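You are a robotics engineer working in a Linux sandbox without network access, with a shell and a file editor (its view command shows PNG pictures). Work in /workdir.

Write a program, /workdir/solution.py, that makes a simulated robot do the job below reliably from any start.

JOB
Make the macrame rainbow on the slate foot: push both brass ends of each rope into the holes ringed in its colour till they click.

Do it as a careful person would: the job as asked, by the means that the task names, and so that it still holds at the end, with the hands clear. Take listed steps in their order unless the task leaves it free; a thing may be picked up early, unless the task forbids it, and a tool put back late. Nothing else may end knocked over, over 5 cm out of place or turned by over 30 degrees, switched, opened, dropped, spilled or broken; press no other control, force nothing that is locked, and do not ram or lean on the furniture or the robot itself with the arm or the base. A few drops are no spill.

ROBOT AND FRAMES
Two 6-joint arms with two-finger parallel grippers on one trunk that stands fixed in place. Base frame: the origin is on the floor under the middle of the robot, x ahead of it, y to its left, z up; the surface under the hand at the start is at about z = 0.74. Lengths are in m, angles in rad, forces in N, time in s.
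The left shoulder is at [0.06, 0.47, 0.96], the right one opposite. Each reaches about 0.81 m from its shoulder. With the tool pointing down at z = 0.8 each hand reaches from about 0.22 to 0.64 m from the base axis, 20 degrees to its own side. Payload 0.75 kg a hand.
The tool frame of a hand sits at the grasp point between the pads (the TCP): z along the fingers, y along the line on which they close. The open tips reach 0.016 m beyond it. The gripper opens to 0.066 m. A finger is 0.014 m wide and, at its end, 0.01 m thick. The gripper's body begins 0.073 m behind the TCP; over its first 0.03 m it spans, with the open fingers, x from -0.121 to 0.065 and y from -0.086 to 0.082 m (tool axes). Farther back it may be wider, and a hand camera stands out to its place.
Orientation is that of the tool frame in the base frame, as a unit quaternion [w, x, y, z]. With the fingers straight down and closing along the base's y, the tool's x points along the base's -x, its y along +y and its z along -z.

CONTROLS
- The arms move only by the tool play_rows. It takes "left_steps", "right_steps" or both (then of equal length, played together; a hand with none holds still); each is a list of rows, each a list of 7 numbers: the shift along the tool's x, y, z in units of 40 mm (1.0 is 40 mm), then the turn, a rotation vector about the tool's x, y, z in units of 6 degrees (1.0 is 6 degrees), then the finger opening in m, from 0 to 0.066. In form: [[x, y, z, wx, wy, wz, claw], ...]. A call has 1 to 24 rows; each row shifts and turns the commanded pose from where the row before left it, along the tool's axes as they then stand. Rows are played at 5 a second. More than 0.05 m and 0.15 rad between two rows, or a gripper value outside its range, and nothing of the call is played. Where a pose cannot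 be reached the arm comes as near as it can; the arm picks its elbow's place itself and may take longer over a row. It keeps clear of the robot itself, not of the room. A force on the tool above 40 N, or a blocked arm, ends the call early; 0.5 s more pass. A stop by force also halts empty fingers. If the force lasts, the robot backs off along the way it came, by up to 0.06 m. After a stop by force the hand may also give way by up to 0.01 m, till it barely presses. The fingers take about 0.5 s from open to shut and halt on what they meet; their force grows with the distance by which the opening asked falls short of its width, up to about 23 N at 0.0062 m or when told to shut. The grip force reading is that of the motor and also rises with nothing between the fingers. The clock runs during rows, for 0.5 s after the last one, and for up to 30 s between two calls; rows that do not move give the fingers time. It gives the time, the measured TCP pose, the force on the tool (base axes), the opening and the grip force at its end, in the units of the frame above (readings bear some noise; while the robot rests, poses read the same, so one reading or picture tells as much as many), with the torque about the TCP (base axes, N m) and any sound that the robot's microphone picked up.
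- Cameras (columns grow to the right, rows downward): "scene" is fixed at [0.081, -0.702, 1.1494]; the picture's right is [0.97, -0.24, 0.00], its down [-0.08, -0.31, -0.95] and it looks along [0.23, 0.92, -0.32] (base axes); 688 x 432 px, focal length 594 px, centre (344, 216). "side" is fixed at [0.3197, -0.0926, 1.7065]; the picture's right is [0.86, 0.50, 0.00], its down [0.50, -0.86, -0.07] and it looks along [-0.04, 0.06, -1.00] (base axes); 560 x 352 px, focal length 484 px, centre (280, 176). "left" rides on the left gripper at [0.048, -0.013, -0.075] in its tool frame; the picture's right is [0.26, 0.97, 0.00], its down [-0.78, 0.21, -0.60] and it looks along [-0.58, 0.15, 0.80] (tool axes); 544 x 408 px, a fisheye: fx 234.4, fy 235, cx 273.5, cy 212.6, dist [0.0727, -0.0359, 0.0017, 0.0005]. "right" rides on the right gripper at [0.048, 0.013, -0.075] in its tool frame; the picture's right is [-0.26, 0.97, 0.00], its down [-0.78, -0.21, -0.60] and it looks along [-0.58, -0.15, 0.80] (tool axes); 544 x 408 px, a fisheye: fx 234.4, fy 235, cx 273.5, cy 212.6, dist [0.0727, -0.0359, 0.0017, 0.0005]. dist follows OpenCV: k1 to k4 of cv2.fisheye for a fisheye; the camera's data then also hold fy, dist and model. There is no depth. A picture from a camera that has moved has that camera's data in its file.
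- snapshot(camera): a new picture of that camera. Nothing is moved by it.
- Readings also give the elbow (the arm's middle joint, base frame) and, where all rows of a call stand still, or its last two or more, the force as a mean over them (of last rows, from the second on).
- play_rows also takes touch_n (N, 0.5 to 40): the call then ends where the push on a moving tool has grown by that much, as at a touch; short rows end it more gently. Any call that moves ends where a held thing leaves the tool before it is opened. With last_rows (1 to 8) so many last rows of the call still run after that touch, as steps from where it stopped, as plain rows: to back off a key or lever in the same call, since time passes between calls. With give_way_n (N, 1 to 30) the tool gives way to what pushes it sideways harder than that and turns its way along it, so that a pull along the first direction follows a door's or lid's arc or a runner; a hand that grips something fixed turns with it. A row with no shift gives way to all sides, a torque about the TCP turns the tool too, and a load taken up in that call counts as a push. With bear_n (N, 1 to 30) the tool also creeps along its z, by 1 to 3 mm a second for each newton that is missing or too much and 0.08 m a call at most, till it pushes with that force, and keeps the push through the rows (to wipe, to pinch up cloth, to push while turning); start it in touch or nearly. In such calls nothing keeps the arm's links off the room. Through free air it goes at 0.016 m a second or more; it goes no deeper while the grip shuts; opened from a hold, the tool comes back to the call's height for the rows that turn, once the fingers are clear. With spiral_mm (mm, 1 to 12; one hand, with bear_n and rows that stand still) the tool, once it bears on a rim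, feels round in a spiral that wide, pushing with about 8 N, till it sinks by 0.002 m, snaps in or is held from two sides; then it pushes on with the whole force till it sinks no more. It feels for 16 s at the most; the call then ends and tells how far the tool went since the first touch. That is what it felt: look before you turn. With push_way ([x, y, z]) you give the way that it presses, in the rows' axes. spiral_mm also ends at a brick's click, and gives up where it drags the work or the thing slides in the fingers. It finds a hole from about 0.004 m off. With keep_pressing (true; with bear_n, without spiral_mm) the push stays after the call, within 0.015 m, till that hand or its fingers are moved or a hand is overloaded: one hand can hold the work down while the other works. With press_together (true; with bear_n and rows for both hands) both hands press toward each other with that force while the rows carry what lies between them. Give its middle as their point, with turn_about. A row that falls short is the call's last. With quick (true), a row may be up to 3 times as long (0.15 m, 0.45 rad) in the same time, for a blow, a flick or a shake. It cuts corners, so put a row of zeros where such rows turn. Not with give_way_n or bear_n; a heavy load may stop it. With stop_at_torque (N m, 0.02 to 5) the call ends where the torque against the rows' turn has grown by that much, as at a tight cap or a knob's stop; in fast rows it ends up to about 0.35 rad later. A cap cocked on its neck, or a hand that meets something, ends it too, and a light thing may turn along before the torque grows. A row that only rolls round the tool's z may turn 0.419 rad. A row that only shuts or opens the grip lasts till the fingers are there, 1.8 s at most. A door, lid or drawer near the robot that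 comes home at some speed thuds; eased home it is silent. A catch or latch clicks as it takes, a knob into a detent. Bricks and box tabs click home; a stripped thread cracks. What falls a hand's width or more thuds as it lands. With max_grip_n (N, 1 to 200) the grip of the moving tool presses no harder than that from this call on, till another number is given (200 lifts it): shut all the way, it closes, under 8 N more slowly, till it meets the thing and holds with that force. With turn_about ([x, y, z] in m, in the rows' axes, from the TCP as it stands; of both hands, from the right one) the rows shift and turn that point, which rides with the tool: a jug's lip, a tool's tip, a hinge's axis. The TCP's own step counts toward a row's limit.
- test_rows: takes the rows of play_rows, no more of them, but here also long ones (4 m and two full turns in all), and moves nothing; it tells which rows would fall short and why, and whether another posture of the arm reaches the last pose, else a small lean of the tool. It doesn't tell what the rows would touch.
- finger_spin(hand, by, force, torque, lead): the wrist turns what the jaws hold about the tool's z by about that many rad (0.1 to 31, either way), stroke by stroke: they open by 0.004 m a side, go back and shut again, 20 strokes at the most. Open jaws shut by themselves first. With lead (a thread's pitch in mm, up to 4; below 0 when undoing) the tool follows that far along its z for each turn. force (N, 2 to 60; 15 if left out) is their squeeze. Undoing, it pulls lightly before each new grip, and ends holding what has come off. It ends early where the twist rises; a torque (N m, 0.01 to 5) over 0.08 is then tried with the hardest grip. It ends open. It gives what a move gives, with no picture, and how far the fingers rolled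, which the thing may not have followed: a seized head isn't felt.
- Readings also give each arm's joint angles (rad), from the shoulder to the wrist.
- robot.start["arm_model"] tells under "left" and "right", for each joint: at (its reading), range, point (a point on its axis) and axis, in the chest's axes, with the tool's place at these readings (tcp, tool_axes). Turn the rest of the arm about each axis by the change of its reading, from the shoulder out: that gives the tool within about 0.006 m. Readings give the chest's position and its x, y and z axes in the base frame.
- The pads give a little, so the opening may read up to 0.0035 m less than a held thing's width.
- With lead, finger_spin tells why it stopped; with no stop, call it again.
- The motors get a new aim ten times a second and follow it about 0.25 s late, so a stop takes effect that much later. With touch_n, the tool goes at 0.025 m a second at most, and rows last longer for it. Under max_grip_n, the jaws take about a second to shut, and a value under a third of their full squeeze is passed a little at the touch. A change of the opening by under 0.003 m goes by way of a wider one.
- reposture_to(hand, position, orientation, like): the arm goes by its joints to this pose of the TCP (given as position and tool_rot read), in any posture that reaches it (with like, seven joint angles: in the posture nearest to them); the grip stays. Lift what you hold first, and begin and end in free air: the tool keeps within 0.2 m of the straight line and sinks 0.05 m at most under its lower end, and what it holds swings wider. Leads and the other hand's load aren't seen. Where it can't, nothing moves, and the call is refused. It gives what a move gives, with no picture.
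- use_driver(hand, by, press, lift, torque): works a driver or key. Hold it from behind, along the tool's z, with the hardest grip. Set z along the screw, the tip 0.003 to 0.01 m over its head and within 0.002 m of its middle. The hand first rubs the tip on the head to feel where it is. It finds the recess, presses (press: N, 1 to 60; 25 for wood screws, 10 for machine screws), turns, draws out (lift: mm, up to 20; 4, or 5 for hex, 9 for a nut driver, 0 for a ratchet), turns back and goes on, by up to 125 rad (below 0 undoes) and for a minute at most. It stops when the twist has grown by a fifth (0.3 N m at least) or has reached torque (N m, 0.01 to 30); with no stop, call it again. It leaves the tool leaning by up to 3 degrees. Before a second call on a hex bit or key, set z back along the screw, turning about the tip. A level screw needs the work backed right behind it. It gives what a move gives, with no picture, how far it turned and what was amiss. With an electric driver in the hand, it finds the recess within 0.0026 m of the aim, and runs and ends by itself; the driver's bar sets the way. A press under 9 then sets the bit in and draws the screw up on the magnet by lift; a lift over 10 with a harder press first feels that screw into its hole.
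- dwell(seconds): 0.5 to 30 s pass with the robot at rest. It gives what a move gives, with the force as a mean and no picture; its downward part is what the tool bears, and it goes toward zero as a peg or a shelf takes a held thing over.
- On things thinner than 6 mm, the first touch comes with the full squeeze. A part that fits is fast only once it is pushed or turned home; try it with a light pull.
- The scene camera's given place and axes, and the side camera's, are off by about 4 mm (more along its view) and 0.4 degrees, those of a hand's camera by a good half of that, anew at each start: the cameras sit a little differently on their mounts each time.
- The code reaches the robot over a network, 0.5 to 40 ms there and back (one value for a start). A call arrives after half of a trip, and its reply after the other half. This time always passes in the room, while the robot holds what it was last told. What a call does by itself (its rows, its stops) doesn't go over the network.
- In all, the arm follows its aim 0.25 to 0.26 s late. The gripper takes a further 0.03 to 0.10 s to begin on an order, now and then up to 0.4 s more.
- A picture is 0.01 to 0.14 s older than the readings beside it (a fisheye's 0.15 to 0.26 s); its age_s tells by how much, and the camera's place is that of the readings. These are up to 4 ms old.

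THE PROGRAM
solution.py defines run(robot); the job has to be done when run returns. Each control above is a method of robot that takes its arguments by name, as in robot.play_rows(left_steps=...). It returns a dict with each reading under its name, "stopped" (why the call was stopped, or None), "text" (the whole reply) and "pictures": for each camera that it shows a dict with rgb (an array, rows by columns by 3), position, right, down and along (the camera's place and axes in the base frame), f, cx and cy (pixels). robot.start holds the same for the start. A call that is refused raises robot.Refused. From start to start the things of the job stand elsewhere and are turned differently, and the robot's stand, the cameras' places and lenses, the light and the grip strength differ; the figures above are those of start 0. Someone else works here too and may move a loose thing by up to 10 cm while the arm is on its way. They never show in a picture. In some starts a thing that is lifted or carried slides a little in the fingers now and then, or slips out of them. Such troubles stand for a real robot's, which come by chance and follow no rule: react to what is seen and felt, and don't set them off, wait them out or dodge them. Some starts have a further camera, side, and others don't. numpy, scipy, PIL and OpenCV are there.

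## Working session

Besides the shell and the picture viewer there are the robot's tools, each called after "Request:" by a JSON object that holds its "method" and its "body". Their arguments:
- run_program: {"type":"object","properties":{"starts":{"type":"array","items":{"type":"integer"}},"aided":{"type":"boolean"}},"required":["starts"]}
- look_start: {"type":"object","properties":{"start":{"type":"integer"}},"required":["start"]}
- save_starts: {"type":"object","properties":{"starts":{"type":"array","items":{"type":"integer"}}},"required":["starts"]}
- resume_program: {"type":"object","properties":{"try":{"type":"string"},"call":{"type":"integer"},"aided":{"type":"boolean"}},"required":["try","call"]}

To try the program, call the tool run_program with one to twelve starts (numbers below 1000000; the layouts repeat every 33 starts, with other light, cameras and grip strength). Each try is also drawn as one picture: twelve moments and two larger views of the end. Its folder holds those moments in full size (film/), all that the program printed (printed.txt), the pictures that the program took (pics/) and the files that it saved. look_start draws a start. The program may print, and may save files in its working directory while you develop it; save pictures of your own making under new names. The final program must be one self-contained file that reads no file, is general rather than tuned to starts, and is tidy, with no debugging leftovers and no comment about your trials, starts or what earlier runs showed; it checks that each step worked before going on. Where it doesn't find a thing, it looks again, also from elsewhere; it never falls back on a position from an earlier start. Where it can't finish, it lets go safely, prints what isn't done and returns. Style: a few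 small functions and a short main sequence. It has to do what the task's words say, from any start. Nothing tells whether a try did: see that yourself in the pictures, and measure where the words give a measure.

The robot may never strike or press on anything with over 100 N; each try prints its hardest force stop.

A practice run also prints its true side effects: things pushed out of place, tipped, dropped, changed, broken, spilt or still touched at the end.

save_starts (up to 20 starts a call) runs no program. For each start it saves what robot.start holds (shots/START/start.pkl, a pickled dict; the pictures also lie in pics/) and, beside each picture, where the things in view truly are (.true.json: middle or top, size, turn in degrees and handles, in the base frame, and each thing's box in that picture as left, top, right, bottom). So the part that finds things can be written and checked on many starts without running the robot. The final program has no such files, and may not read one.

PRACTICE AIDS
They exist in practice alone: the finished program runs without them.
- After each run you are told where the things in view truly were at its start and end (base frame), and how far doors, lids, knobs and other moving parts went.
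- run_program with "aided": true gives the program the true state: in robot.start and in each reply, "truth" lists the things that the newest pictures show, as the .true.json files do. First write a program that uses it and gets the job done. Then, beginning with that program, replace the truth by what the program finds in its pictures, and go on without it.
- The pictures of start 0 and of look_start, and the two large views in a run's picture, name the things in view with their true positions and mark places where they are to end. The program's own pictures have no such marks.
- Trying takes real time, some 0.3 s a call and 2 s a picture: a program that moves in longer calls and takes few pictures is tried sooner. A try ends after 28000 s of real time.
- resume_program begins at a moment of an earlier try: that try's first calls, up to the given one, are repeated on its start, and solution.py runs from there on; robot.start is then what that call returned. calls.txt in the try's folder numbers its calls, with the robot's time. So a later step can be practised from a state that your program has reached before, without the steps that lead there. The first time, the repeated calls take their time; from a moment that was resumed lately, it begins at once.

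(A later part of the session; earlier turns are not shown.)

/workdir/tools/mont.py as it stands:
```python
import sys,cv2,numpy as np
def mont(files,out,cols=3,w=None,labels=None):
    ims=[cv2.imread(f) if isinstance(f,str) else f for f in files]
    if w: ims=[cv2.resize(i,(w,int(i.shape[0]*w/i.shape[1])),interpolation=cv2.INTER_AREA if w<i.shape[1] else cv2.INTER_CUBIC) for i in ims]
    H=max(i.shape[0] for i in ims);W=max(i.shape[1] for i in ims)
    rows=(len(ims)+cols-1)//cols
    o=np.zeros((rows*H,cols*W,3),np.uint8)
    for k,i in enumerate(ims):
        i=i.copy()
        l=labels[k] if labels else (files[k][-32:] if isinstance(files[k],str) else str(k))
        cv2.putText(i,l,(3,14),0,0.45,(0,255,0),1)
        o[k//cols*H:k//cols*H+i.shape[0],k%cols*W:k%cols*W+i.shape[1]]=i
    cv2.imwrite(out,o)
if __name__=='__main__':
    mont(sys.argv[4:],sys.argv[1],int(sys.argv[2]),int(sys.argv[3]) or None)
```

View /workdir/view/a.png

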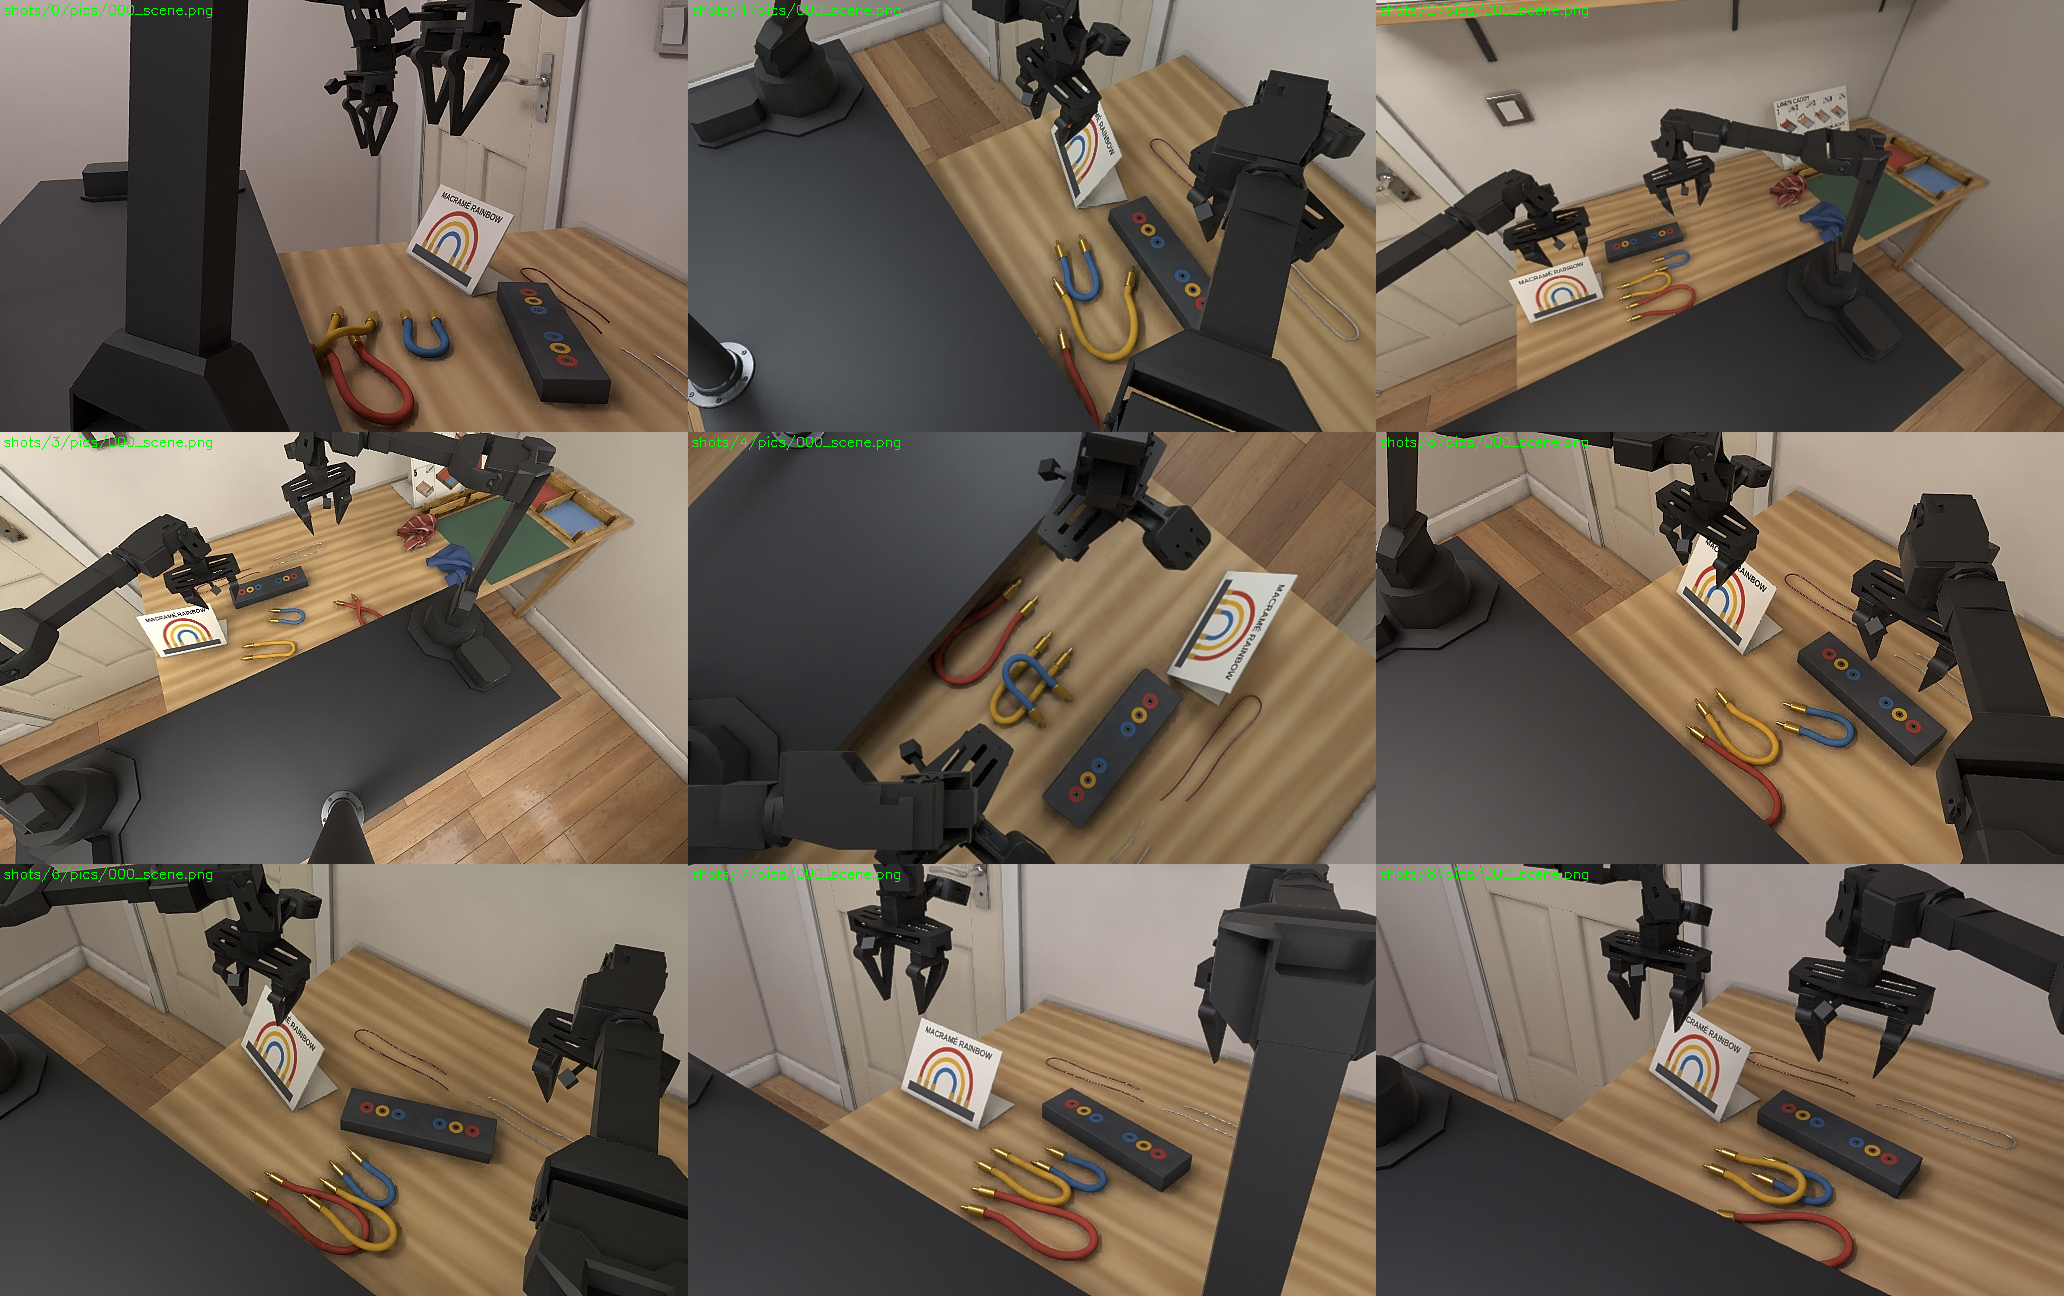

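View /workdir/view/b.png

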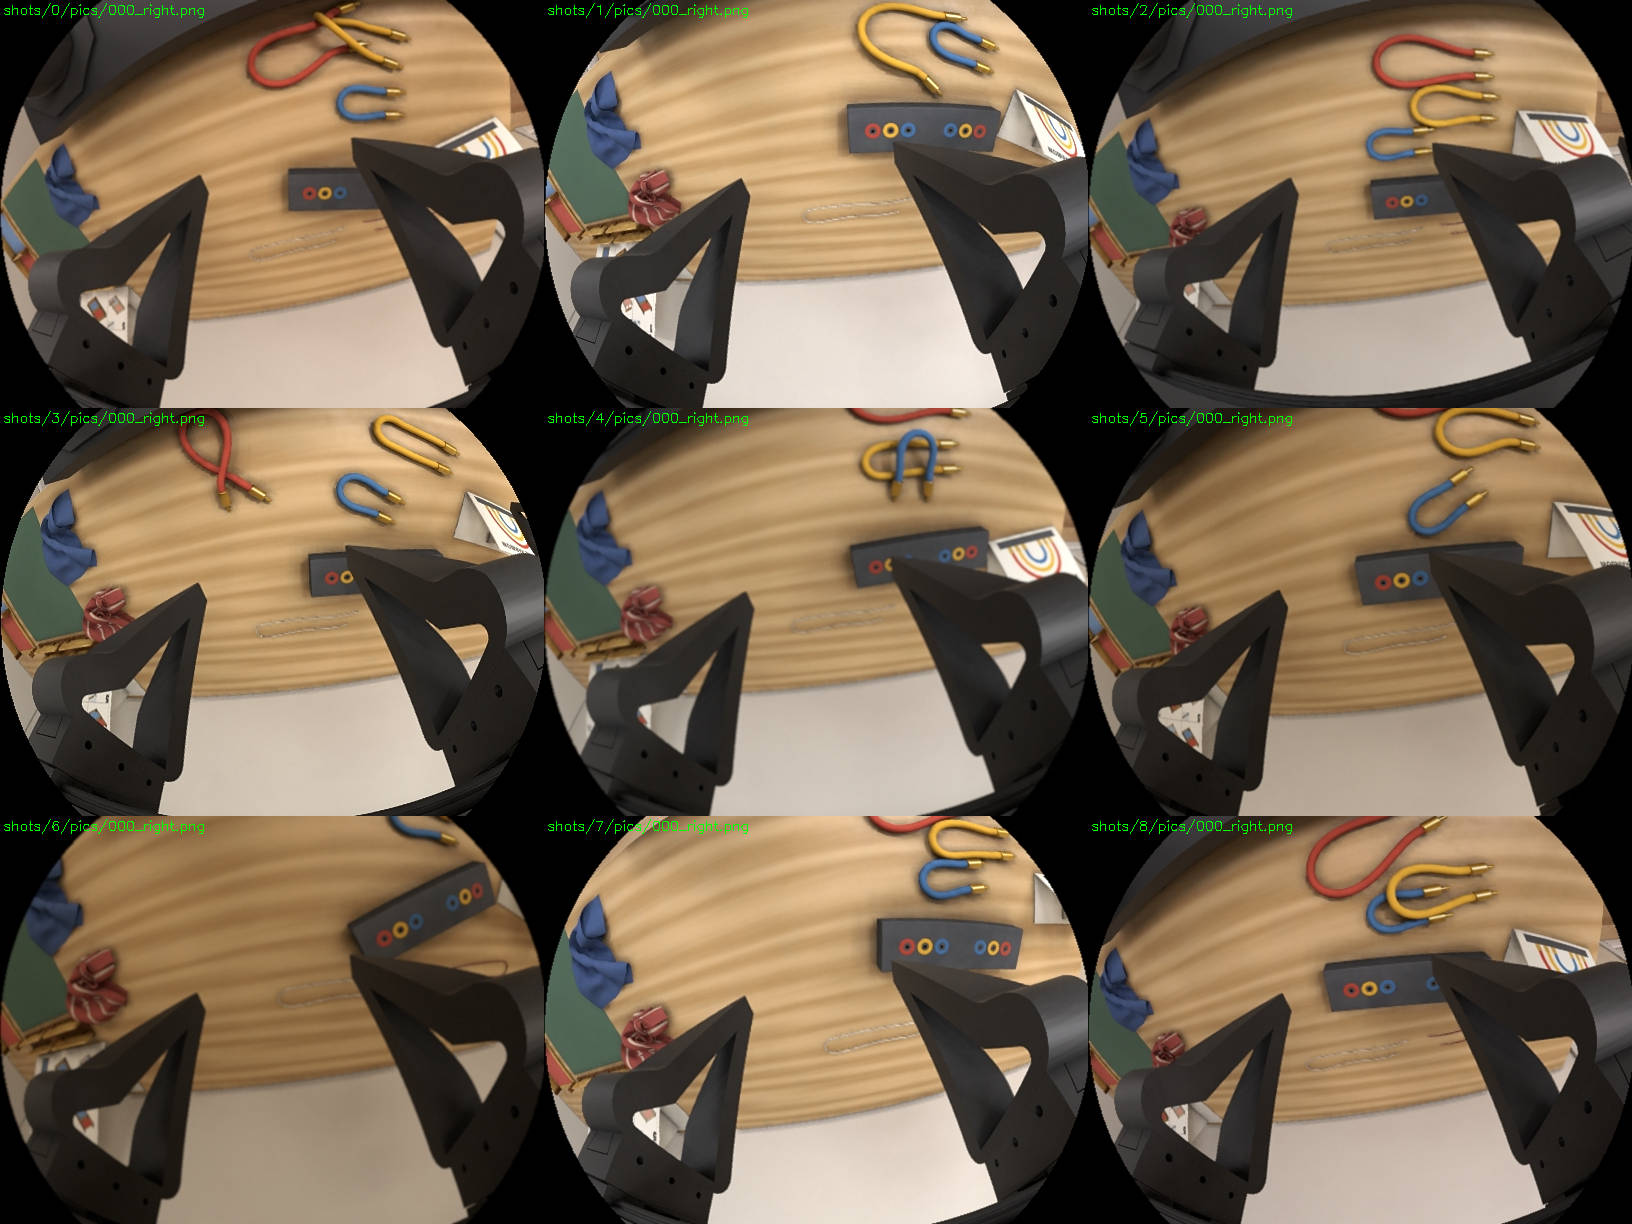

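```bash
cd /workdir; python3 tools/mont.py view/a.png 4 0 shots/{0,1,2,3,4,5,6,7,8,9,10,11,12,13,14,15}/pics/000_side.png; python3 - <<'E'
import cv2
i=cv2.imread('shots/4/pics/000_scene.png')[110:420,220:620]
j=cv2.imread('shots/1/pics/000_scene.png')[100:410,260:660]
import numpy as np
cv2.imwrite('view/b.png',cv2.resize(np.hstack([i,j]),None,fx=2.4,fy=2.4,interpolation=cv2.INTER_CUBIC))
E
```

```text
(no output)
```

View /workdir/view/a.png

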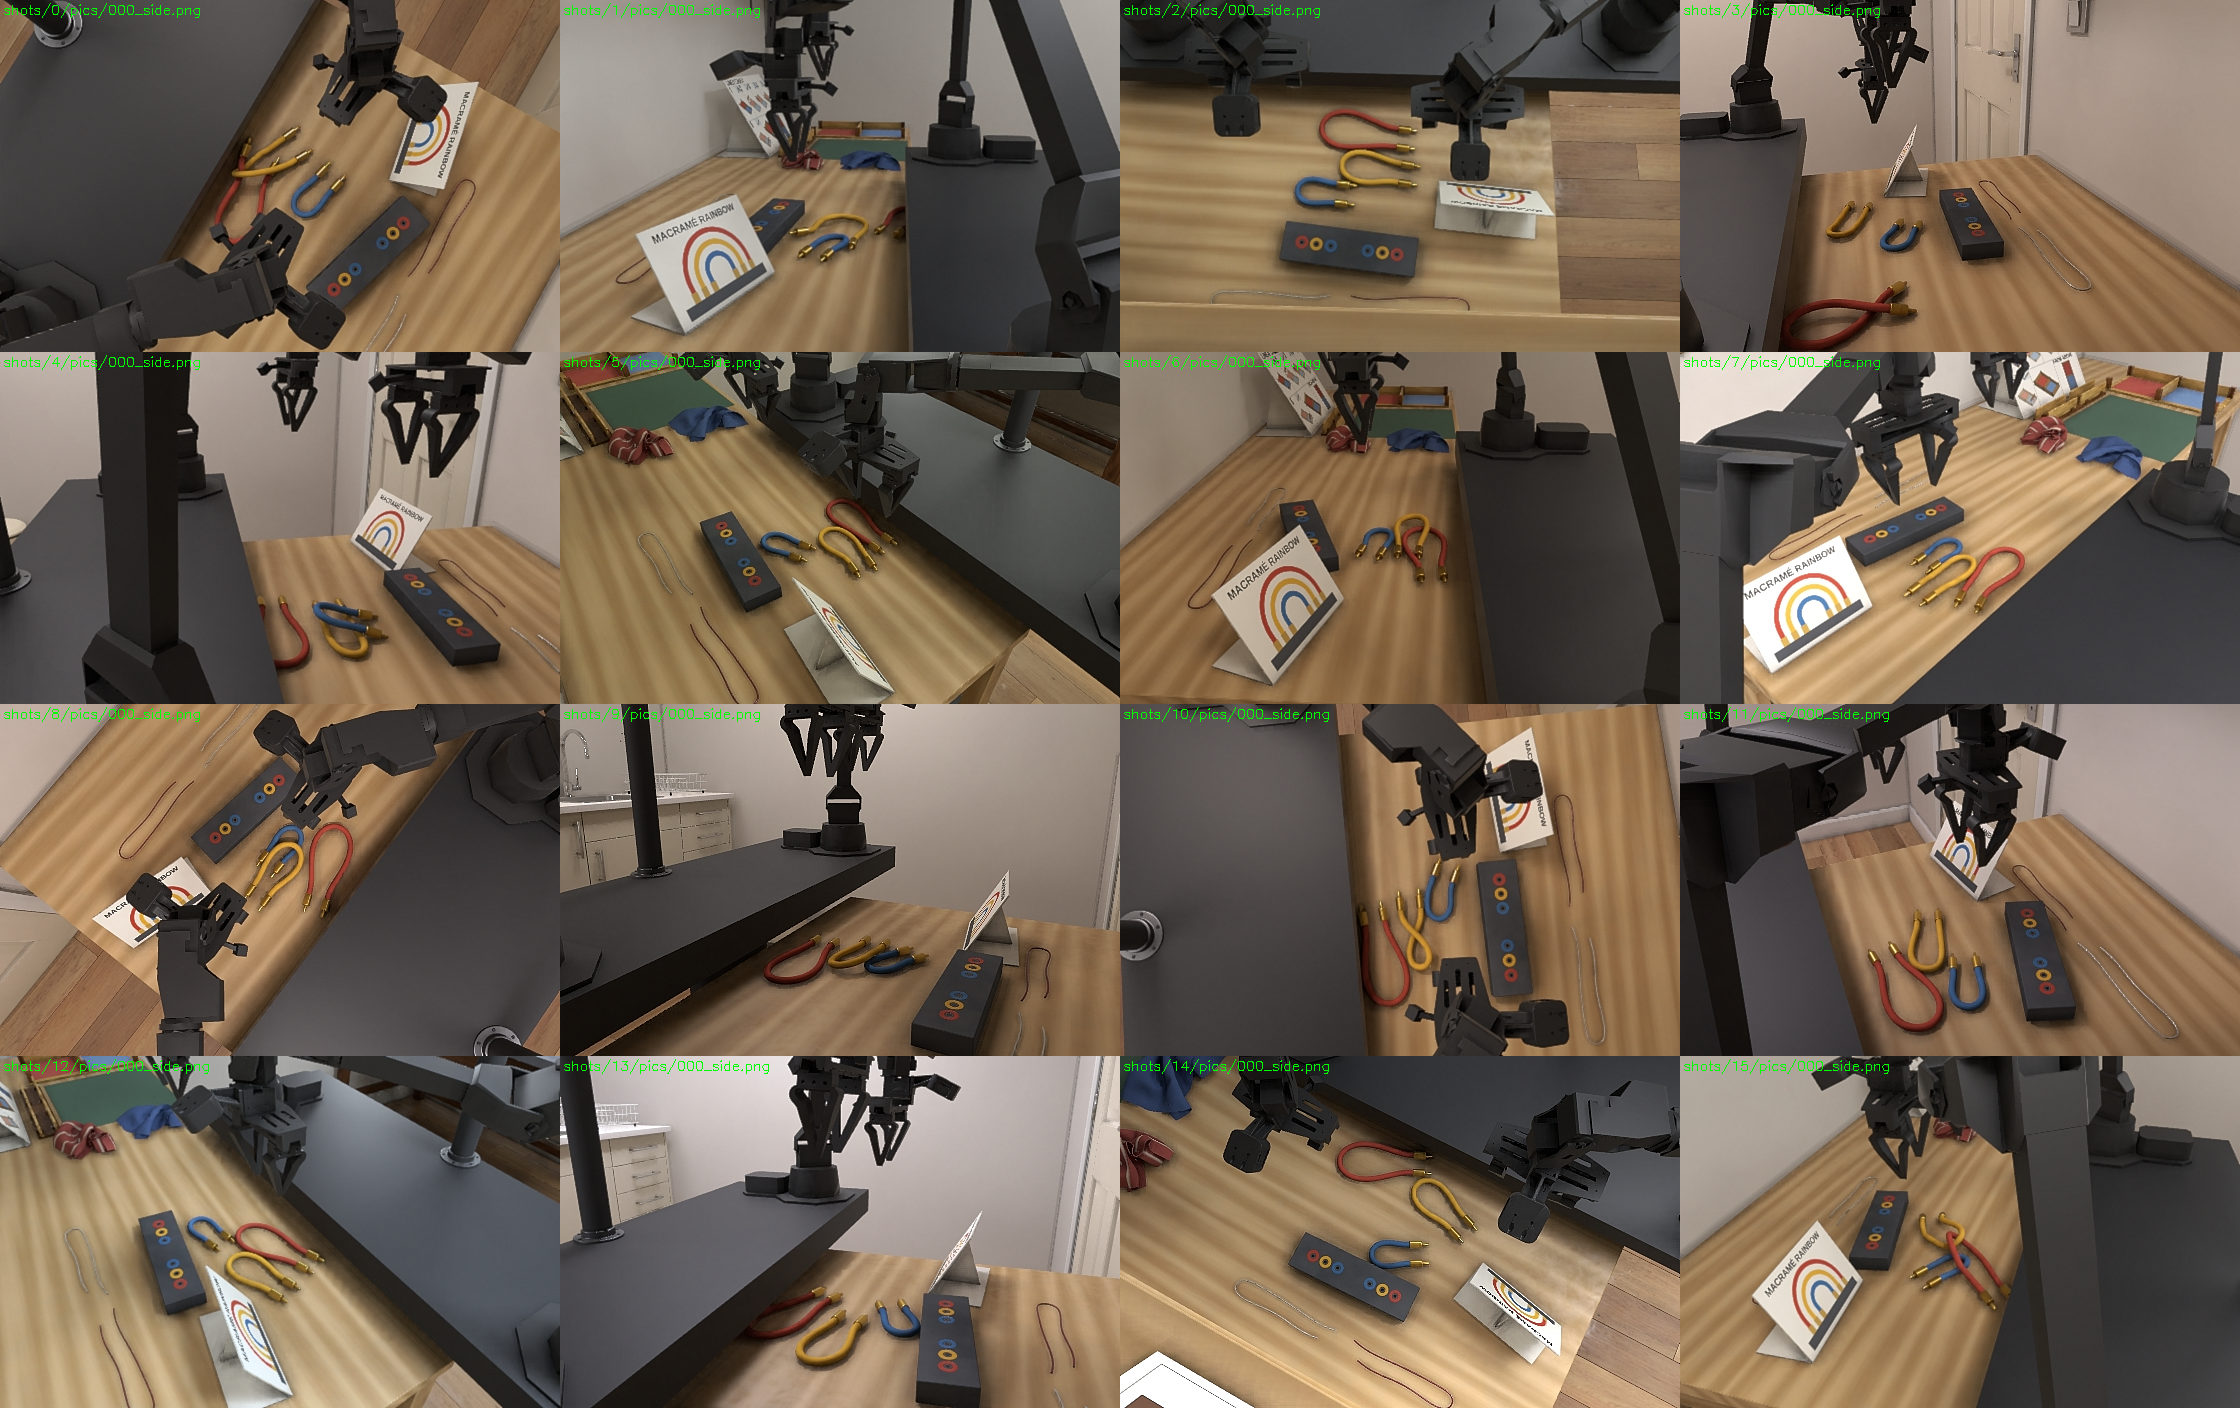

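View /workdir/view/b.png

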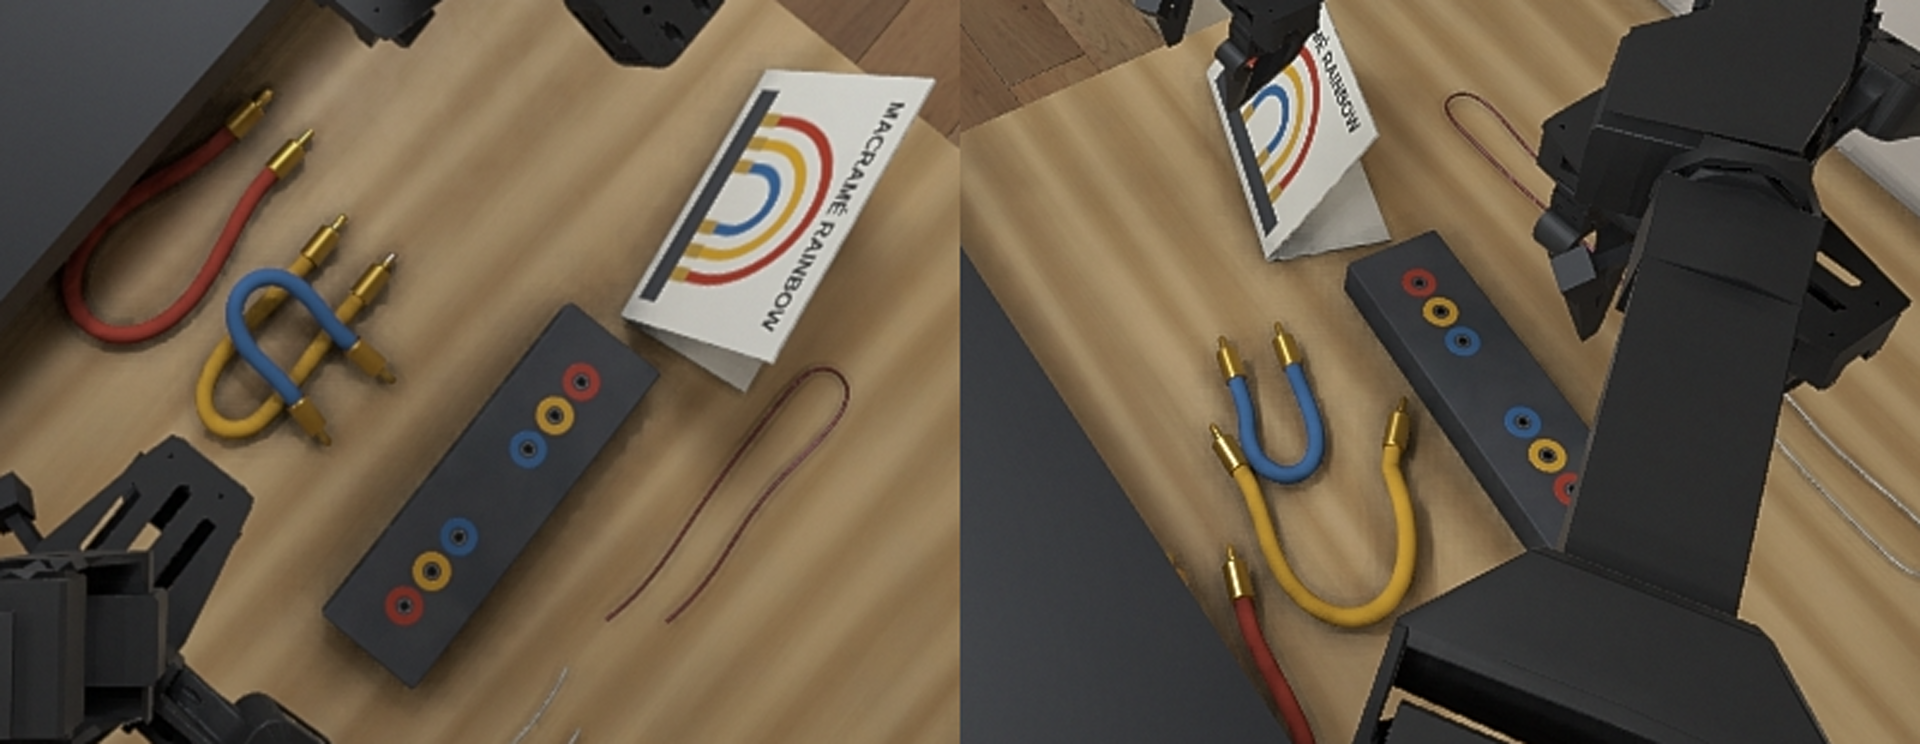

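```bash
cd /workdir; mkdir -p dev; cat > dev/lib0.py <<'E'
import time, pickle
import numpy as np, cv2
from scipy.spatial.transform import Rotation as Rot
np.set_printoptions(precision=4, suppress=True, linewidth=200)
def qmat(q): return Rot.from_quat([q[1],q[2],q[3],q[0]]).as_matrix()
def unit(v): v=np.asarray(v,float); return v/np.linalg.norm(v)
def frame(z,y):
    z=unit(z); y=unit(np.asarray(y,float)-z*np.dot(y,z)); return np.column_stack([np.cross(y,z),y,z])
class Arm:
    def __init__(s,robot,side):
        s.robot=robot; s.side=side; s.read(robot.start); s.cp,s.cR=s.p.copy(),s.R.copy(); s.claw=0.066
    def read(s,r):
        s.r=r; s.p=np.array(r[s.side+'_position']); s.R=qmat(r[s.side+'_tool_rot']); s.q=np.array(r[s.side+'_joint angles'])
        s.f=np.array(r[s.side+'_ft_force']); s.op=r[s.side+'_opening']
    def rows(s,p0,R0,p,R,claw,step=0.03,turn=0.12):
        rv=Rot.from_matrix(R0.T@R).as_rotvec()
        n=int(max(1,np.ceil(np.linalg.norm(p-p0)/step),np.ceil(np.linalg.norm(rv)/turn)))
        out=[]
        for k in range(n):
            Rk=R0@Rot.from_rotvec(rv*k/n).as_matrix()
            out.append([*(Rk.T@(p-p0)/n/0.04),*(rv/n/np.radians(6)),claw])
        return [[float(x) for x in r] for r in out]
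    def go(s,p,R=None,claw=None,step=0.03,turn=0.12,hold=0,**kw):
        p=np.array(p,float); R=s.cR if R is None else R
        if claw is not None: s.claw=claw
        rows=s.rows(s.cp,s.cR,p,R,s.claw,step,turn)+[[0,0,0,0,0,0,s.claw]]*hold
        for i in range(0,len(rows),24):
            t=time.time()
            r=s.robot.play_rows(**{s.side+'_steps':rows[i:i+24]},**kw); s.read(r)
            if r['stopped']: break
        s.cp,s.cR=p,R
        print(s.side,'t',r['time_s'],'cmd',p,'err mm',(s.p-p)*1000,'deg',np.degrees(Rot.from_matrix(s.R@R.T).as_rotvec()).round(2),'f',s.f,'op',s.op,'stop',r['stopped'],'real %.1f'%(time.time()-t),list(r['pictures']))
        return r
def truth(r,name): return [t for t in r.get('truth',[]) if t['name']==name]
E
cat > dev/e1.py <<'E'
def run(robot):
    print({k:v for k,v in robot.start.items() if k not in('pictures','text','arm_model')})
    print([m for m in dir(robot) if not m.startswith('_')])
    A=Arm(robot,'right'); L=Arm(robot,'left')
    D=frame([0,0,-1],[0,1,0])
    r=L.go([0.33,0.33,1.05],D)
    print(r['text'])
    r=A.go([0.40,-0.08,0.95],D)
    r=A.go([0.40,-0.08,0.95],D,hold=3)
    print(r['text'])
    r=A.go([0.40,-0.08,0.95],D)
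    r=A.go([0.402,-0.08,0.95],D)
    r=A.go([0.404,-0.08,0.95],D)
    r=A.go([0.406,-0.08,0.95],D)
    r=A.go([0.54,-0.08,0.85],D)
    t=time.time(); r=robot.snapshot(camera='right'); print('snap',time.time()-t,list(r),r['text'])
    r=A.go([0.45,-0.08,0.82],D)
    r=A.go([0.45,-0.08,0.82],D,claw=0.015,hold=3)
    r=A.go([0.45,-0.08,0.82],D,claw=0.0,hold=3)
    r=A.go([0.33,-0.08,0.82],D,claw=0.066)
    rows=A.rows(A.cp,A.cR,np.array([0.15,-0.08,0.76]),D,0.066,step=0.02)
    print(robot.test_rows(right_steps=rows))
E
cat dev/lib0.py dev/e1.py > solution.py
```

```text
(no output)
```

Request:
{"method": "run_program", "body": {"starts": [2], "aided": true}}

```text
start 2: the program ran to its end; ended at 16 s after 14 calls; force stops 0; side effects: none; picture: runs/003_start2/film.png
truly, at the start (base frame, m): blue rope middle [0.397, -0.155, 0.747]; blue rope brass end middle [0.382, -0.094, 0.748], turned -115.0 degrees; blue rope brass end middle [0.421, -0.096, 0.748], turned 177.0 degrees; yellow rope middle [0.346, -0.049, 0.747]; yellow rope brass end middle [0.338, 0.036, 0.748], turned -24.0 degrees; yellow rope brass end middle [0.377, 0.03, 0.748], turned 175.0 degrees; red rope middle [0.267, -0.077, 0.747]; red rope brass end middle [0.262, 0.028, 0.748], turned -3.0 degrees; red rope brass end middle [0.301, 0.025, 0.748], turned 174.0 degrees; rainbow picture card middle [0.425, 0.189, 0.803], turned -95.0 degrees; slate rainbow foot middle [0.512, -0.08, 0.756], turned -96.0 degrees; maroon cord middle [0.616, 0.048, 0.741]
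truly, at the end (base frame, m): blue rope middle [0.397, -0.155, 0.747]; blue rope brass end middle [0.382, -0.094, 0.748], turned -115.0 degrees; blue rope brass end middle [0.421, -0.096, 0.748], turned 177.0 degrees; yellow rope middle [0.346, -0.049, 0.747]; yellow rope brass end middle [0.338, 0.036, 0.748], turned -24.0 degrees; yellow rope brass end middle [0.377, 0.03, 0.748], turned 175.0 degrees; red rope middle [0.267, -0.077, 0.747]; red rope brass end middle [0.262, 0.028, 0.748], turned -3.0 degrees; red rope brass end middle [0.301, 0.025, 0.748], turned 174.0 degrees; slate rainbow foot middle [0.512, -0.08, 0.756], turned -96.0 degrees; rainbow picture card middle [0.425, 0.189, 0.803], turned -95.0 degrees; maroon cord middle [0.616, 0.048, 0.741]; white cord middle [0.616, -0.238, 0.741]
d': None, 'text': "right hand would fall short: row 7, 8, 9, 10 (row 7: the arm would meet the robot's body; short by 0.017 m and 0.0 rad; no clear posture reaches the last pose from here)", 'right hand would fall short': "row 7, 8, 9, 10 (row 7: the arm would meet the robot's body; short by 0.017 m and 0.0 rad; no clear posture reaches the last pose from here)", 'truth': [{'name': 'blue rope', 'centre': [0.397, -0.155, 0.747], 'corners': [[0.376, -0.183, 0.746], [0.414, -0.186, 0.746], [0.42, -0.114, 0.748], [0.38, -0.112, 0.748]], 'top_z': 0.748}, {'name': 'blue rope brass end', 'centre': [0.382, -0.094, 0.748], 'size': [0.015, 0.015, 0.04], 'yaw': -115.0, 'tilt': 90, 'foot_top_z': [0.74, 0.755]}, {'name': 'blue rope brass end', 'centre': [0.421, -0.096, 0.748], 'size': [0.015, 0.015, 0.04], 'yaw': 177.0, 'tilt': 90, 'foot_top_z': [0.74, 0.756]}, {'name': 'yellow rope', 'centre': [0.346, -0.049, 0.747], 'corners': [[0.319, -0.095, 0.746], [0.359, -0.101, 0.746], [0.375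, 0.012, 0.748], [0.335, 0.018, 0.748]], 'top_z': 0.748}, {'name': 'yellow rope brass end', 'centre': [0.338, 0.036, 0.748], 'size': [0.015, 0.015, 0.04], 'yaw': -24.0, 'tilt': 90, 'foot_top_z': [0.74, 0.755]}, {'name': 'yellow rope brass end', 'centre': [0.377, 0.03, 0.748], 'size': [0.015, 0.015, 0.04], 'yaw': 175.0, 'tilt': 90, 'foot_top_z': [0.74, 0.755]}, {'name': 'red rope', 'centre': [0.267, -0.077, 0.747], 'corners': [[0.233, -0.138, 0.746], [0.283, -0.145, 0.746], [0.299, 0.007, 0.748], [0.26, 0.01, 0.748]], 'top_z': 0.748}, {'name': 'red rope brass end', 'centre': [0.262, 0.028, 0.748], 'size': [0.015, 0.015, 0.04], 'yaw': -3.0, 'tilt': 90, 'foot_top_z': [0.74, 0.755]}, {'name': 'red rope brass end', 'centre': [0.301, 0.025, 0.748], 'size': [0.015, 0.015, 0.04], 'yaw': 174.0, 'tilt': 90, 'foot_top_z': [0.74, 0.755]}, {'name': 'slate rainbow foot', 'centre': [0.512, -0.08, 0.756], 'size': [0.26, 0.075, 0.032], 'yaw': -96.0, 'tilt': 0, 'foot_top_z': [0.74, 0.772]}, {'name': 'rainbow picture card', 'centre': [0.425, 0.189, 0.803], 'size': [0.2, 0.098, 0.126], 'yaw': -95.0, 'tilt': 0, 'foot_top_z': [0.74, 0.866]}, {'name': 'maroon cord', 'centre': [0.616, 0.048, 0.741], 'corners': [[0.607, 0.149, 0.741], [0.6, -0.075, 0.741], [0.631, -0.05, 0.741], [0.627, 0.149, 0.741]], 'top_z': 0.741}, {'name': 'white cord', 'centre': [0.616, -0.238, 0.741], 'corners': [[0.601, -0.115, 0.741], [0.607, -0.339, 0.741], [0.627, -0.339, 0.741], [0.631, -0.14, 0.741]], 'top_z': 0.741}], 'pictures': {}}
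```

```bash
cd /workdir; ls -R runs/003_start2 | head -60; cut -c1-400 runs/003_start2/printed.txt; cat runs/003_start2/calls.txt | cut -c1-200
```

```text
runs/003_start2:
calls.txt
film
film.png
pics
printed.txt
solution.py

runs/003_start2/film:
00_0s.png
01_0s.png
02_5s.png
03_5s.png
04_5s.png
05_5s.png
06_11s.png
07_11s.png
08_11s.png
09_11s.png
10_16s.png
11_16s.png

runs/003_start2/pics:
000_left.json
000_left.png
000_right.json
000_right.png
000_scene.json
000_scene.png
000_side.json
000_side.png
010_right.json
010_right.png
{'stopped': None, 'time_s': 0.0, 'left_position': [0.3382, 0.1015, 1.0072], 'left_tool_rot': [-0.007, 0.002, 1.0, 0.009], 'left_ft_force': [0.7, -0.3, 0.1], 'left_ft_torque': [0.0, 0.0, -0.05], 'left_opening': 0.066, 'left_gripper_force': 0.1, 'left_joint angles': [0.923, 0.379, 0.0, 1.223, 0.0, 1.56, 0.92], 'left_elbow': [0.1608, 0.338, 1.2158], 'right_position': [0.3073, -0.1752, 1.0665], 'right
['Refused', 'start']
left t 2.2 cmd [0.33 0.33 1.05] err mm [ 2.6 -2.4 -0.7] deg [-0.46  0.23  0.23] f [ 4.7 -2.9  2.2] op 0.066 stop None real 2.2 []
time_s: 2.2
left_position: [0.3326, 0.3276, 1.0493]
left_tool_rot: [-0.002, -0.002, 1.0, -0.004]
left_ft_force: [4.7, -2.9, 2.2]
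left_ft_torque: [-0.07, -0.02, 0.05]
left_opening: 0.066
left_gripper_force: 0.1
left_joint angles: [0.475, -0.169, 0.0, 1.796, 0.009, 1.515, 0.476]
left_elbow: [0.0678, 0.4622, 1.2666]
right_position: [0.3068, -0.1752, 1.0666]
right_tool_rot: [-0.008, -0.002, 1.0, -0.008]
right_ft_force: [-2.0, -3.3, -2.5]
right_ft_torque: [0.04, -0.06, -0.03]
right_opening: 0.066
right_gripper_force: 0.1
right_joint angles: [0.873, 0.101, 0.0, 1.422, 0.003, 1.641, 0.869]
right_elbow: [0.1188, -0.4021, 1.252]
left joints allow a turn about the tool's z of: [3.491, -2.443]
chest position: [0.0001, -0.0001, 0.96]
chest axes: [[1.0, 0.0, 0.0], [0.0, 1.0, 0.0], [0.0, 0.0, 1.0]]
head pan, tilt: [-0.482, 0.808]
right t 3.9 cmd [ 0.4  -0.08  0.95] err mm [-4.2  0.8 -0.3] deg [-0.34  0.46  0.23] f [-7.8 -8.1 -2.1] op 0.066 stop None real 1.8 []
right t 5.2 cmd [ 0.4  -0.08  0.95] err mm [-3.5  1.6 -0.1] deg [-0.34  0.34  0.23] f [-8.5 -9.3 -1.9] op 0.066 stop None real 1.2 []
time_s: 5.2
left_position: [0.3322, 0.3281, 1.0491]
left_tool_rot: [-0.002, -0.001, 1.0, -0.004]
left_ft_force: [4.4, -3.4, 0.9]
left_mean force: [4.82, -2.93, 1.83]
left_ft_torque: [-0.04, -0.02, 0.08]
left_opening: 0.066
left_gripper_force: 0.0
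left_joint angles: [0.475, -0.171, 0.0, 1.798, 0.009, 1.515, 0.475]
left_elbow: [0.0676, 0.4682, 1.2674]
right_position: [0.3965, -0.0784, 0.9499]
right_tool_rot: [-0.003, -0.002, 1.0, -0.003]
right_ft_force: [-8.5, -9.3, -1.9]
right_mean force: [-8.58, -9.32, -2.4]
right_ft_torque: [0.07, -0.04, 0.02]
right_opening: 0.066
right_gripper_force: 0.1
right_joint angles: [0.86, 0.6, 0.0, 1.051, 0.002, 1.497, 0.857]
right_elbow: [0.2034, -0.3037, 1.1767]
right joints allow a turn about the tool's z of: [2.094, -3.84]
chest position: [0.0001, -0.0001, 0.96]
chest axes: [[1.0, 0.0, 0.0], [0.0, 1.0, 0.0], [0.0, 0.0, 1.0]]
head pan, tilt: [-0.482, 0.808]
right t 6.0 cmd [ 0.4  -0.08  0.95] err mm [-3.4  1.6  0. ] deg [-0.23  0.34  0.23] f [-7.6 -8.6 -2.7] op 0.066 stop None real 1.4 []
right t 6.7 cmd [ 0.402 -0.08   0.95 ] err mm [-4.3  1.5  0.2] deg [-0.34  0.34  0.11] f [-7.9 -9.5 -3.1] op 0.066 stop None real 0.8 []
right t 7.4 cmd [ 0.404 -0.08   0.95 ] err mm [-3.1  1.1 -0.1] deg [-0.23  0.34 -0.11] f [-7.1 -9.5 -3.1] op 0.066 stop None real 0.9 []
right t 8.2 cmd [ 0.406 -0.08   0.95 ] err mm [-3.5  2.1 -0.5] deg [-0.23  0.34 -0.11] f [-8.9 -9.5 -2.7] op 0.066 stop None real 0.9 []
right t 9.8 cmd [ 0.54 -0.08  0.85] err mm [-34.2  -0.9  20.2] deg [-0.57  0.8  -0.23] f [-5.9 -4.9  1.3] op 0.066 stop None real 1.7 []
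snap 1.9531795978546143 ['stopped', 'text', 'taken', 'truth', 'pictures'] taken
right t 11.2 cmd [ 0.45 -0.08  0.82] err mm [-31.7   0.7  13.7] deg [-0.8  0.8  0. ] f [ 8.   8.7 -2.8] op 0.066 stop None real 1.6 []
right t 12.9 cmd [ 0.45 -0.08  0.82] err mm [-33.6  -0.8  13.7] deg [-0.8   0.92 -0.11] f [ 3.9  4.7 -2.6] op 0.0149 stop None real 2.1 []
right t 14.2 cmd [ 0.45 -0.08  0.82] err mm [-33.1   0.3  13.7] deg [-0.57  0.8  -0.11] f [ 9.2  9.6 -2. ] op 0.0 stop None real 1.2 []
right t 15.5 cmd [ 0.33 -0.08  0.82] err mm [-32.    2.5  17.3] deg [-0.57  0.34  0.  ] f [ 4.9  7.6 -2.3] op 0.066 stop None real 1.4 []
{'stopped': None, 'text': "right hand would fall short: row 7, 8, 9, 10 (row 7: the arm would meet the robot's body; short by 0.017 m and 0.0 rad; no clear posture reaches the last pose from here)", 'right hand would fall short': "row 7, 8, 9, 10 (row 7: the arm would meet the robot's body; short by 0.017 m and 0.0 rad; no clear posture reaches the last pose from here)", 'truth': [{'name': 'blue r
1 2.2 s play_rows
2 3.9 s play_rows
3 5.2 s play_rows
4 6.0 s play_rows
5 6.7 s play_rows
6 7.4 s play_rows
7 8.2 s play_rows
8 9.8 s play_rows
9 9.8 s snapshot
10 11.2 s play_rows
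11 12.9 s play_rows
12 14.2 s play_rows
13 15.5 s play_rows
14 15.6 s test_rows
```

```bash
cd /workdir; cat >> dev/lib0.py <<'E'
def lean(head,tilt,flip=False):
    """tool pointing down, leaned by tilt deg toward heading head deg; +x side below unless flip"""
    h,t=np.radians(head),np.radians(tilt)
    z=[np.cos(h)*np.sin(t),np.sin(h)*np.sin(t),-np.cos(t)]
    y=np.array([-np.sin(h),np.cos(h),0])*(-1 if flip else 1)
    return frame(z,y)
def fine(A,p,R,n=3,**kw):
    """closed loop on the reading"""
    p=np.array(p,float)
    for i in range(n):
        A.cp,A.cR=A.p.copy(),A.R.copy()
        r=A.go(p,R,**kw)
        if np.linalg.norm(A.p-p)<0.001 or r['stopped']: break
    return r
def snap(robot,*cams):
    for c in cams: r=robot.snapshot(camera=c)
    return r
E
cat > dev/e1.py <<'E'
def run(robot):
    A=Arm(robot,'right'); L=Arm(robot,'left')
    D=frame([0,0,-1],[0,1,0])
    r=L.go([0.33,0.36,1.05],D)
    fine(A,[0.47,-0.13,0.83],lean(0,0)); snap(robot,'right')
    fine(A,[0.48,-0.13,0.80],lean(0,35)); snap(robot,'right')
    fine(A,[0.40,-0.10,0.85],lean(45,20)); snap(robot,'right')
    fine(A,[0.421,-0.13,0.80],lean(87,40),claw=0.03); snap(robot,'right')
    fine(A,[0.421,-0.115,0.77],lean(87,40),claw=0.03); snap(robot,'right','side','scene')
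E
cat dev/lib0.py dev/e1.py > solution.py
```

```text
(no output)
```

Request:
{"method": "run_program", "body": {"starts": [2]}}

```text
start 2: the program ran to its end; ended at 19 s after 23 calls; force stops 0; side effects: none; picture: runs/004_start2/film.png
truly, at the start (base frame, m): blue rope middle [0.397, -0.155, 0.747]; blue rope brass end middle [0.382, -0.094, 0.748], turned -115.0 degrees; blue rope brass end middle [0.421, -0.096, 0.748], turned 177.0 degrees; yellow rope middle [0.346, -0.049, 0.747]; yellow rope brass end middle [0.338, 0.036, 0.748], turned -24.0 degrees; yellow rope brass end middle [0.377, 0.03, 0.748], turned 175.0 degrees; red rope middle [0.267, -0.077, 0.747]; red rope brass end middle [0.262, 0.028, 0.748], turned -3.0 degrees; red rope brass end middle [0.301, 0.025, 0.748], turned 174.0 degrees; rainbow picture card middle [0.425, 0.189, 0.803], turned -95.0 degrees; slate rainbow foot middle [0.512, -0.08, 0.756], turned -96.0 degrees; maroon cord middle [0.616, 0.048, 0.741]
truly, at the end (base frame, m): blue rope middle [0.397, -0.155, 0.747]; blue rope brass end middle [0.382, -0.094, 0.748], turned -115.0 degrees; blue rope brass end middle [0.421, -0.096, 0.748], turned 177.0 degrees; yellow rope middle [0.346, -0.049, 0.747]; yellow rope brass end middle [0.338, 0.036, 0.748], turned -24.0 degrees; yellow rope brass end middle [0.377, 0.03, 0.748], turned 175.0 degrees; red rope middle [0.267, -0.077, 0.747]; red rope brass end middle [0.262, 0.028, 0.748], turned -3.0 degrees; red rope brass end middle [0.301, 0.025, 0.748], turned 174.0 degrees; slate rainbow foot middle [0.512, -0.08, 0.756], turned -96.0 degrees; white cord middle [0.616, -0.238, 0.741]; maroon cord middle [0.616, 0.048, 0.741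]; rainbow picture card middle [0.425, 0.189, 0.803], turned -95.0 degrees
left t 2.4 cmd [0.33 0.36 1.05] err mm [ 2.9 -2.9 -2.5] deg [-0.46  0.11  0.34] f [ 5.  -2.3  2.1] op 0.066 stop None real 2.2 []
right t 4.9 cmd [ 0.47 -0.13  0.83] err mm [-5.9  1.7  0.2] deg [-0.23  0.57  0.11] f [-8.3 -8.   1.2] op 0.066 stop None real 2.6 []
right t 5.7 cmd [ 0.47 -0.13  0.83] err mm [ 0.   1.9 -0.5] deg [0.23 0.   0.11] f [-9.4 -6.9  0.8] op 0.066 stop None real 0.9 []
right t 6.4 cmd [ 0.47 -0.13  0.83] err mm [ 1.8  0.1 -0.3] deg [ 0.   -0.11  0.23] f [-9.6 -6.2  1. ] op 0.066 stop None real 1.4 []
right t 8.3 cmd [ 0.48 -0.13  0.8 ] err mm [ 4.8 -3.9 -5.9] deg [-0.45  0.31 -0.86] f [ 5.1  6.2 -2.7] op 0.066 stop None real 1.5 []
right t 9.1 cmd [ 0.48 -0.13  0.8 ] err mm [ 0.3 -1.4 -2.2] deg [ 0.03 -0.02 -0.11] f [ 6.5  5.2 -5. ] op 0.066 stop None real 0.9 []
right t 9.8 cmd [ 0.48 -0.13  0.8 ] err mm [-1.8 -2.1 -3.4] deg [-0.22  0.34 -0.07] f [ 2.4  1.  -4.1] op 0.066 stop None real 0.9 []
right t 11.9 cmd [ 0.4  -0.1   0.85] err mm [-3.6 -1.  -0.8] deg [-0.23 -0.08  0.49] f [-0.1 -0.9 -3.8] op 0.066 stop None real 2.1 []
right t 12.6 cmd [ 0.4  -0.1   0.85] err mm [-1.1  1.8  4.2] deg [-0.02 -0.24  0.39] f [-1.9 -2.3 -2.7] op 0.066 stop None real 1.1 []
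right t 13.3 cmd [ 0.4  -0.1   0.85] err mm [-0.3  2.9  4.9] deg [ 0.29 -0.36  0.3 ] f [-3.2 -1.8  0. ] op 0.066 stop None real 0.8 []
right t 15.5 cmd [ 0.421 -0.13   0.8  ] err mm [ 1.5 -0.6  4. ] deg [ 1.   -0.06 -0.46] f [-4.9 -2.6  2.8] op 0.03 stop None real 1.7 []
right t 16.2 cmd [ 0.421 -0.13   0.8  ] err mm [ 3.  -2.5  0.7] deg [-0.31 -0.16 -0.34] f [-5.5 -4.3  2.4] op 0.03 stop None real 0.7 []
right t 16.9 cmd [ 0.421 -0.13   0.8  ] err mm [1.7 0.3 0. ] deg [ 0.23 -0.1  -0.05] f [-3.7 -2.6  2.3] op 0.03 stop None real 0.7 []
right t 17.9 cmd [ 0.421 -0.115  0.77 ] err mm [-3.1 -0.5  0.5] deg [-0.05  0.34 -0.07] f [-4.4 -4.4  3.4] op 0.03 stop None real 0.8 []
right t 18.6 cmd [ 0.421 -0.115  0.77 ] err mm [0.2 1.4 0.2] deg [ 0.05 -0.13  0.02] f [-5.9 -4.4  3.6] op 0.03 stop None real 0.7 []
right t 19.3 cmd [ 0.421 -0.115  0.77 ] err mm [0.4 1.6 0. ] deg [-0.06 -0.07  0.13] f [-2.7 -3.5  1.8] op 0.03 stop None real 0.7 []
```

```bash
cd /workdir; ls runs/004_start2/pics/*.png; python3 tools/mont.py view/a.png 2 980 $(ls runs/004_start2/pics/*.png | grep -v 000_ | grep -v scene)
```

```text
runs/004_start2/pics/000_left.png
runs/004_start2/pics/000_right.png
runs/004_start2/pics/000_scene.png
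runs/004_start2/pics/000_side.png
runs/004_start2/pics/006_right.png
runs/004_start2/pics/010_right.png
runs/004_start2/pics/015_right.png
runs/004_start2/pics/020_right.png
runs/004_start2/pics/024_right.png
runs/004_start2/pics/025_side.png
runs/004_start2/pics/026_scene.png
```

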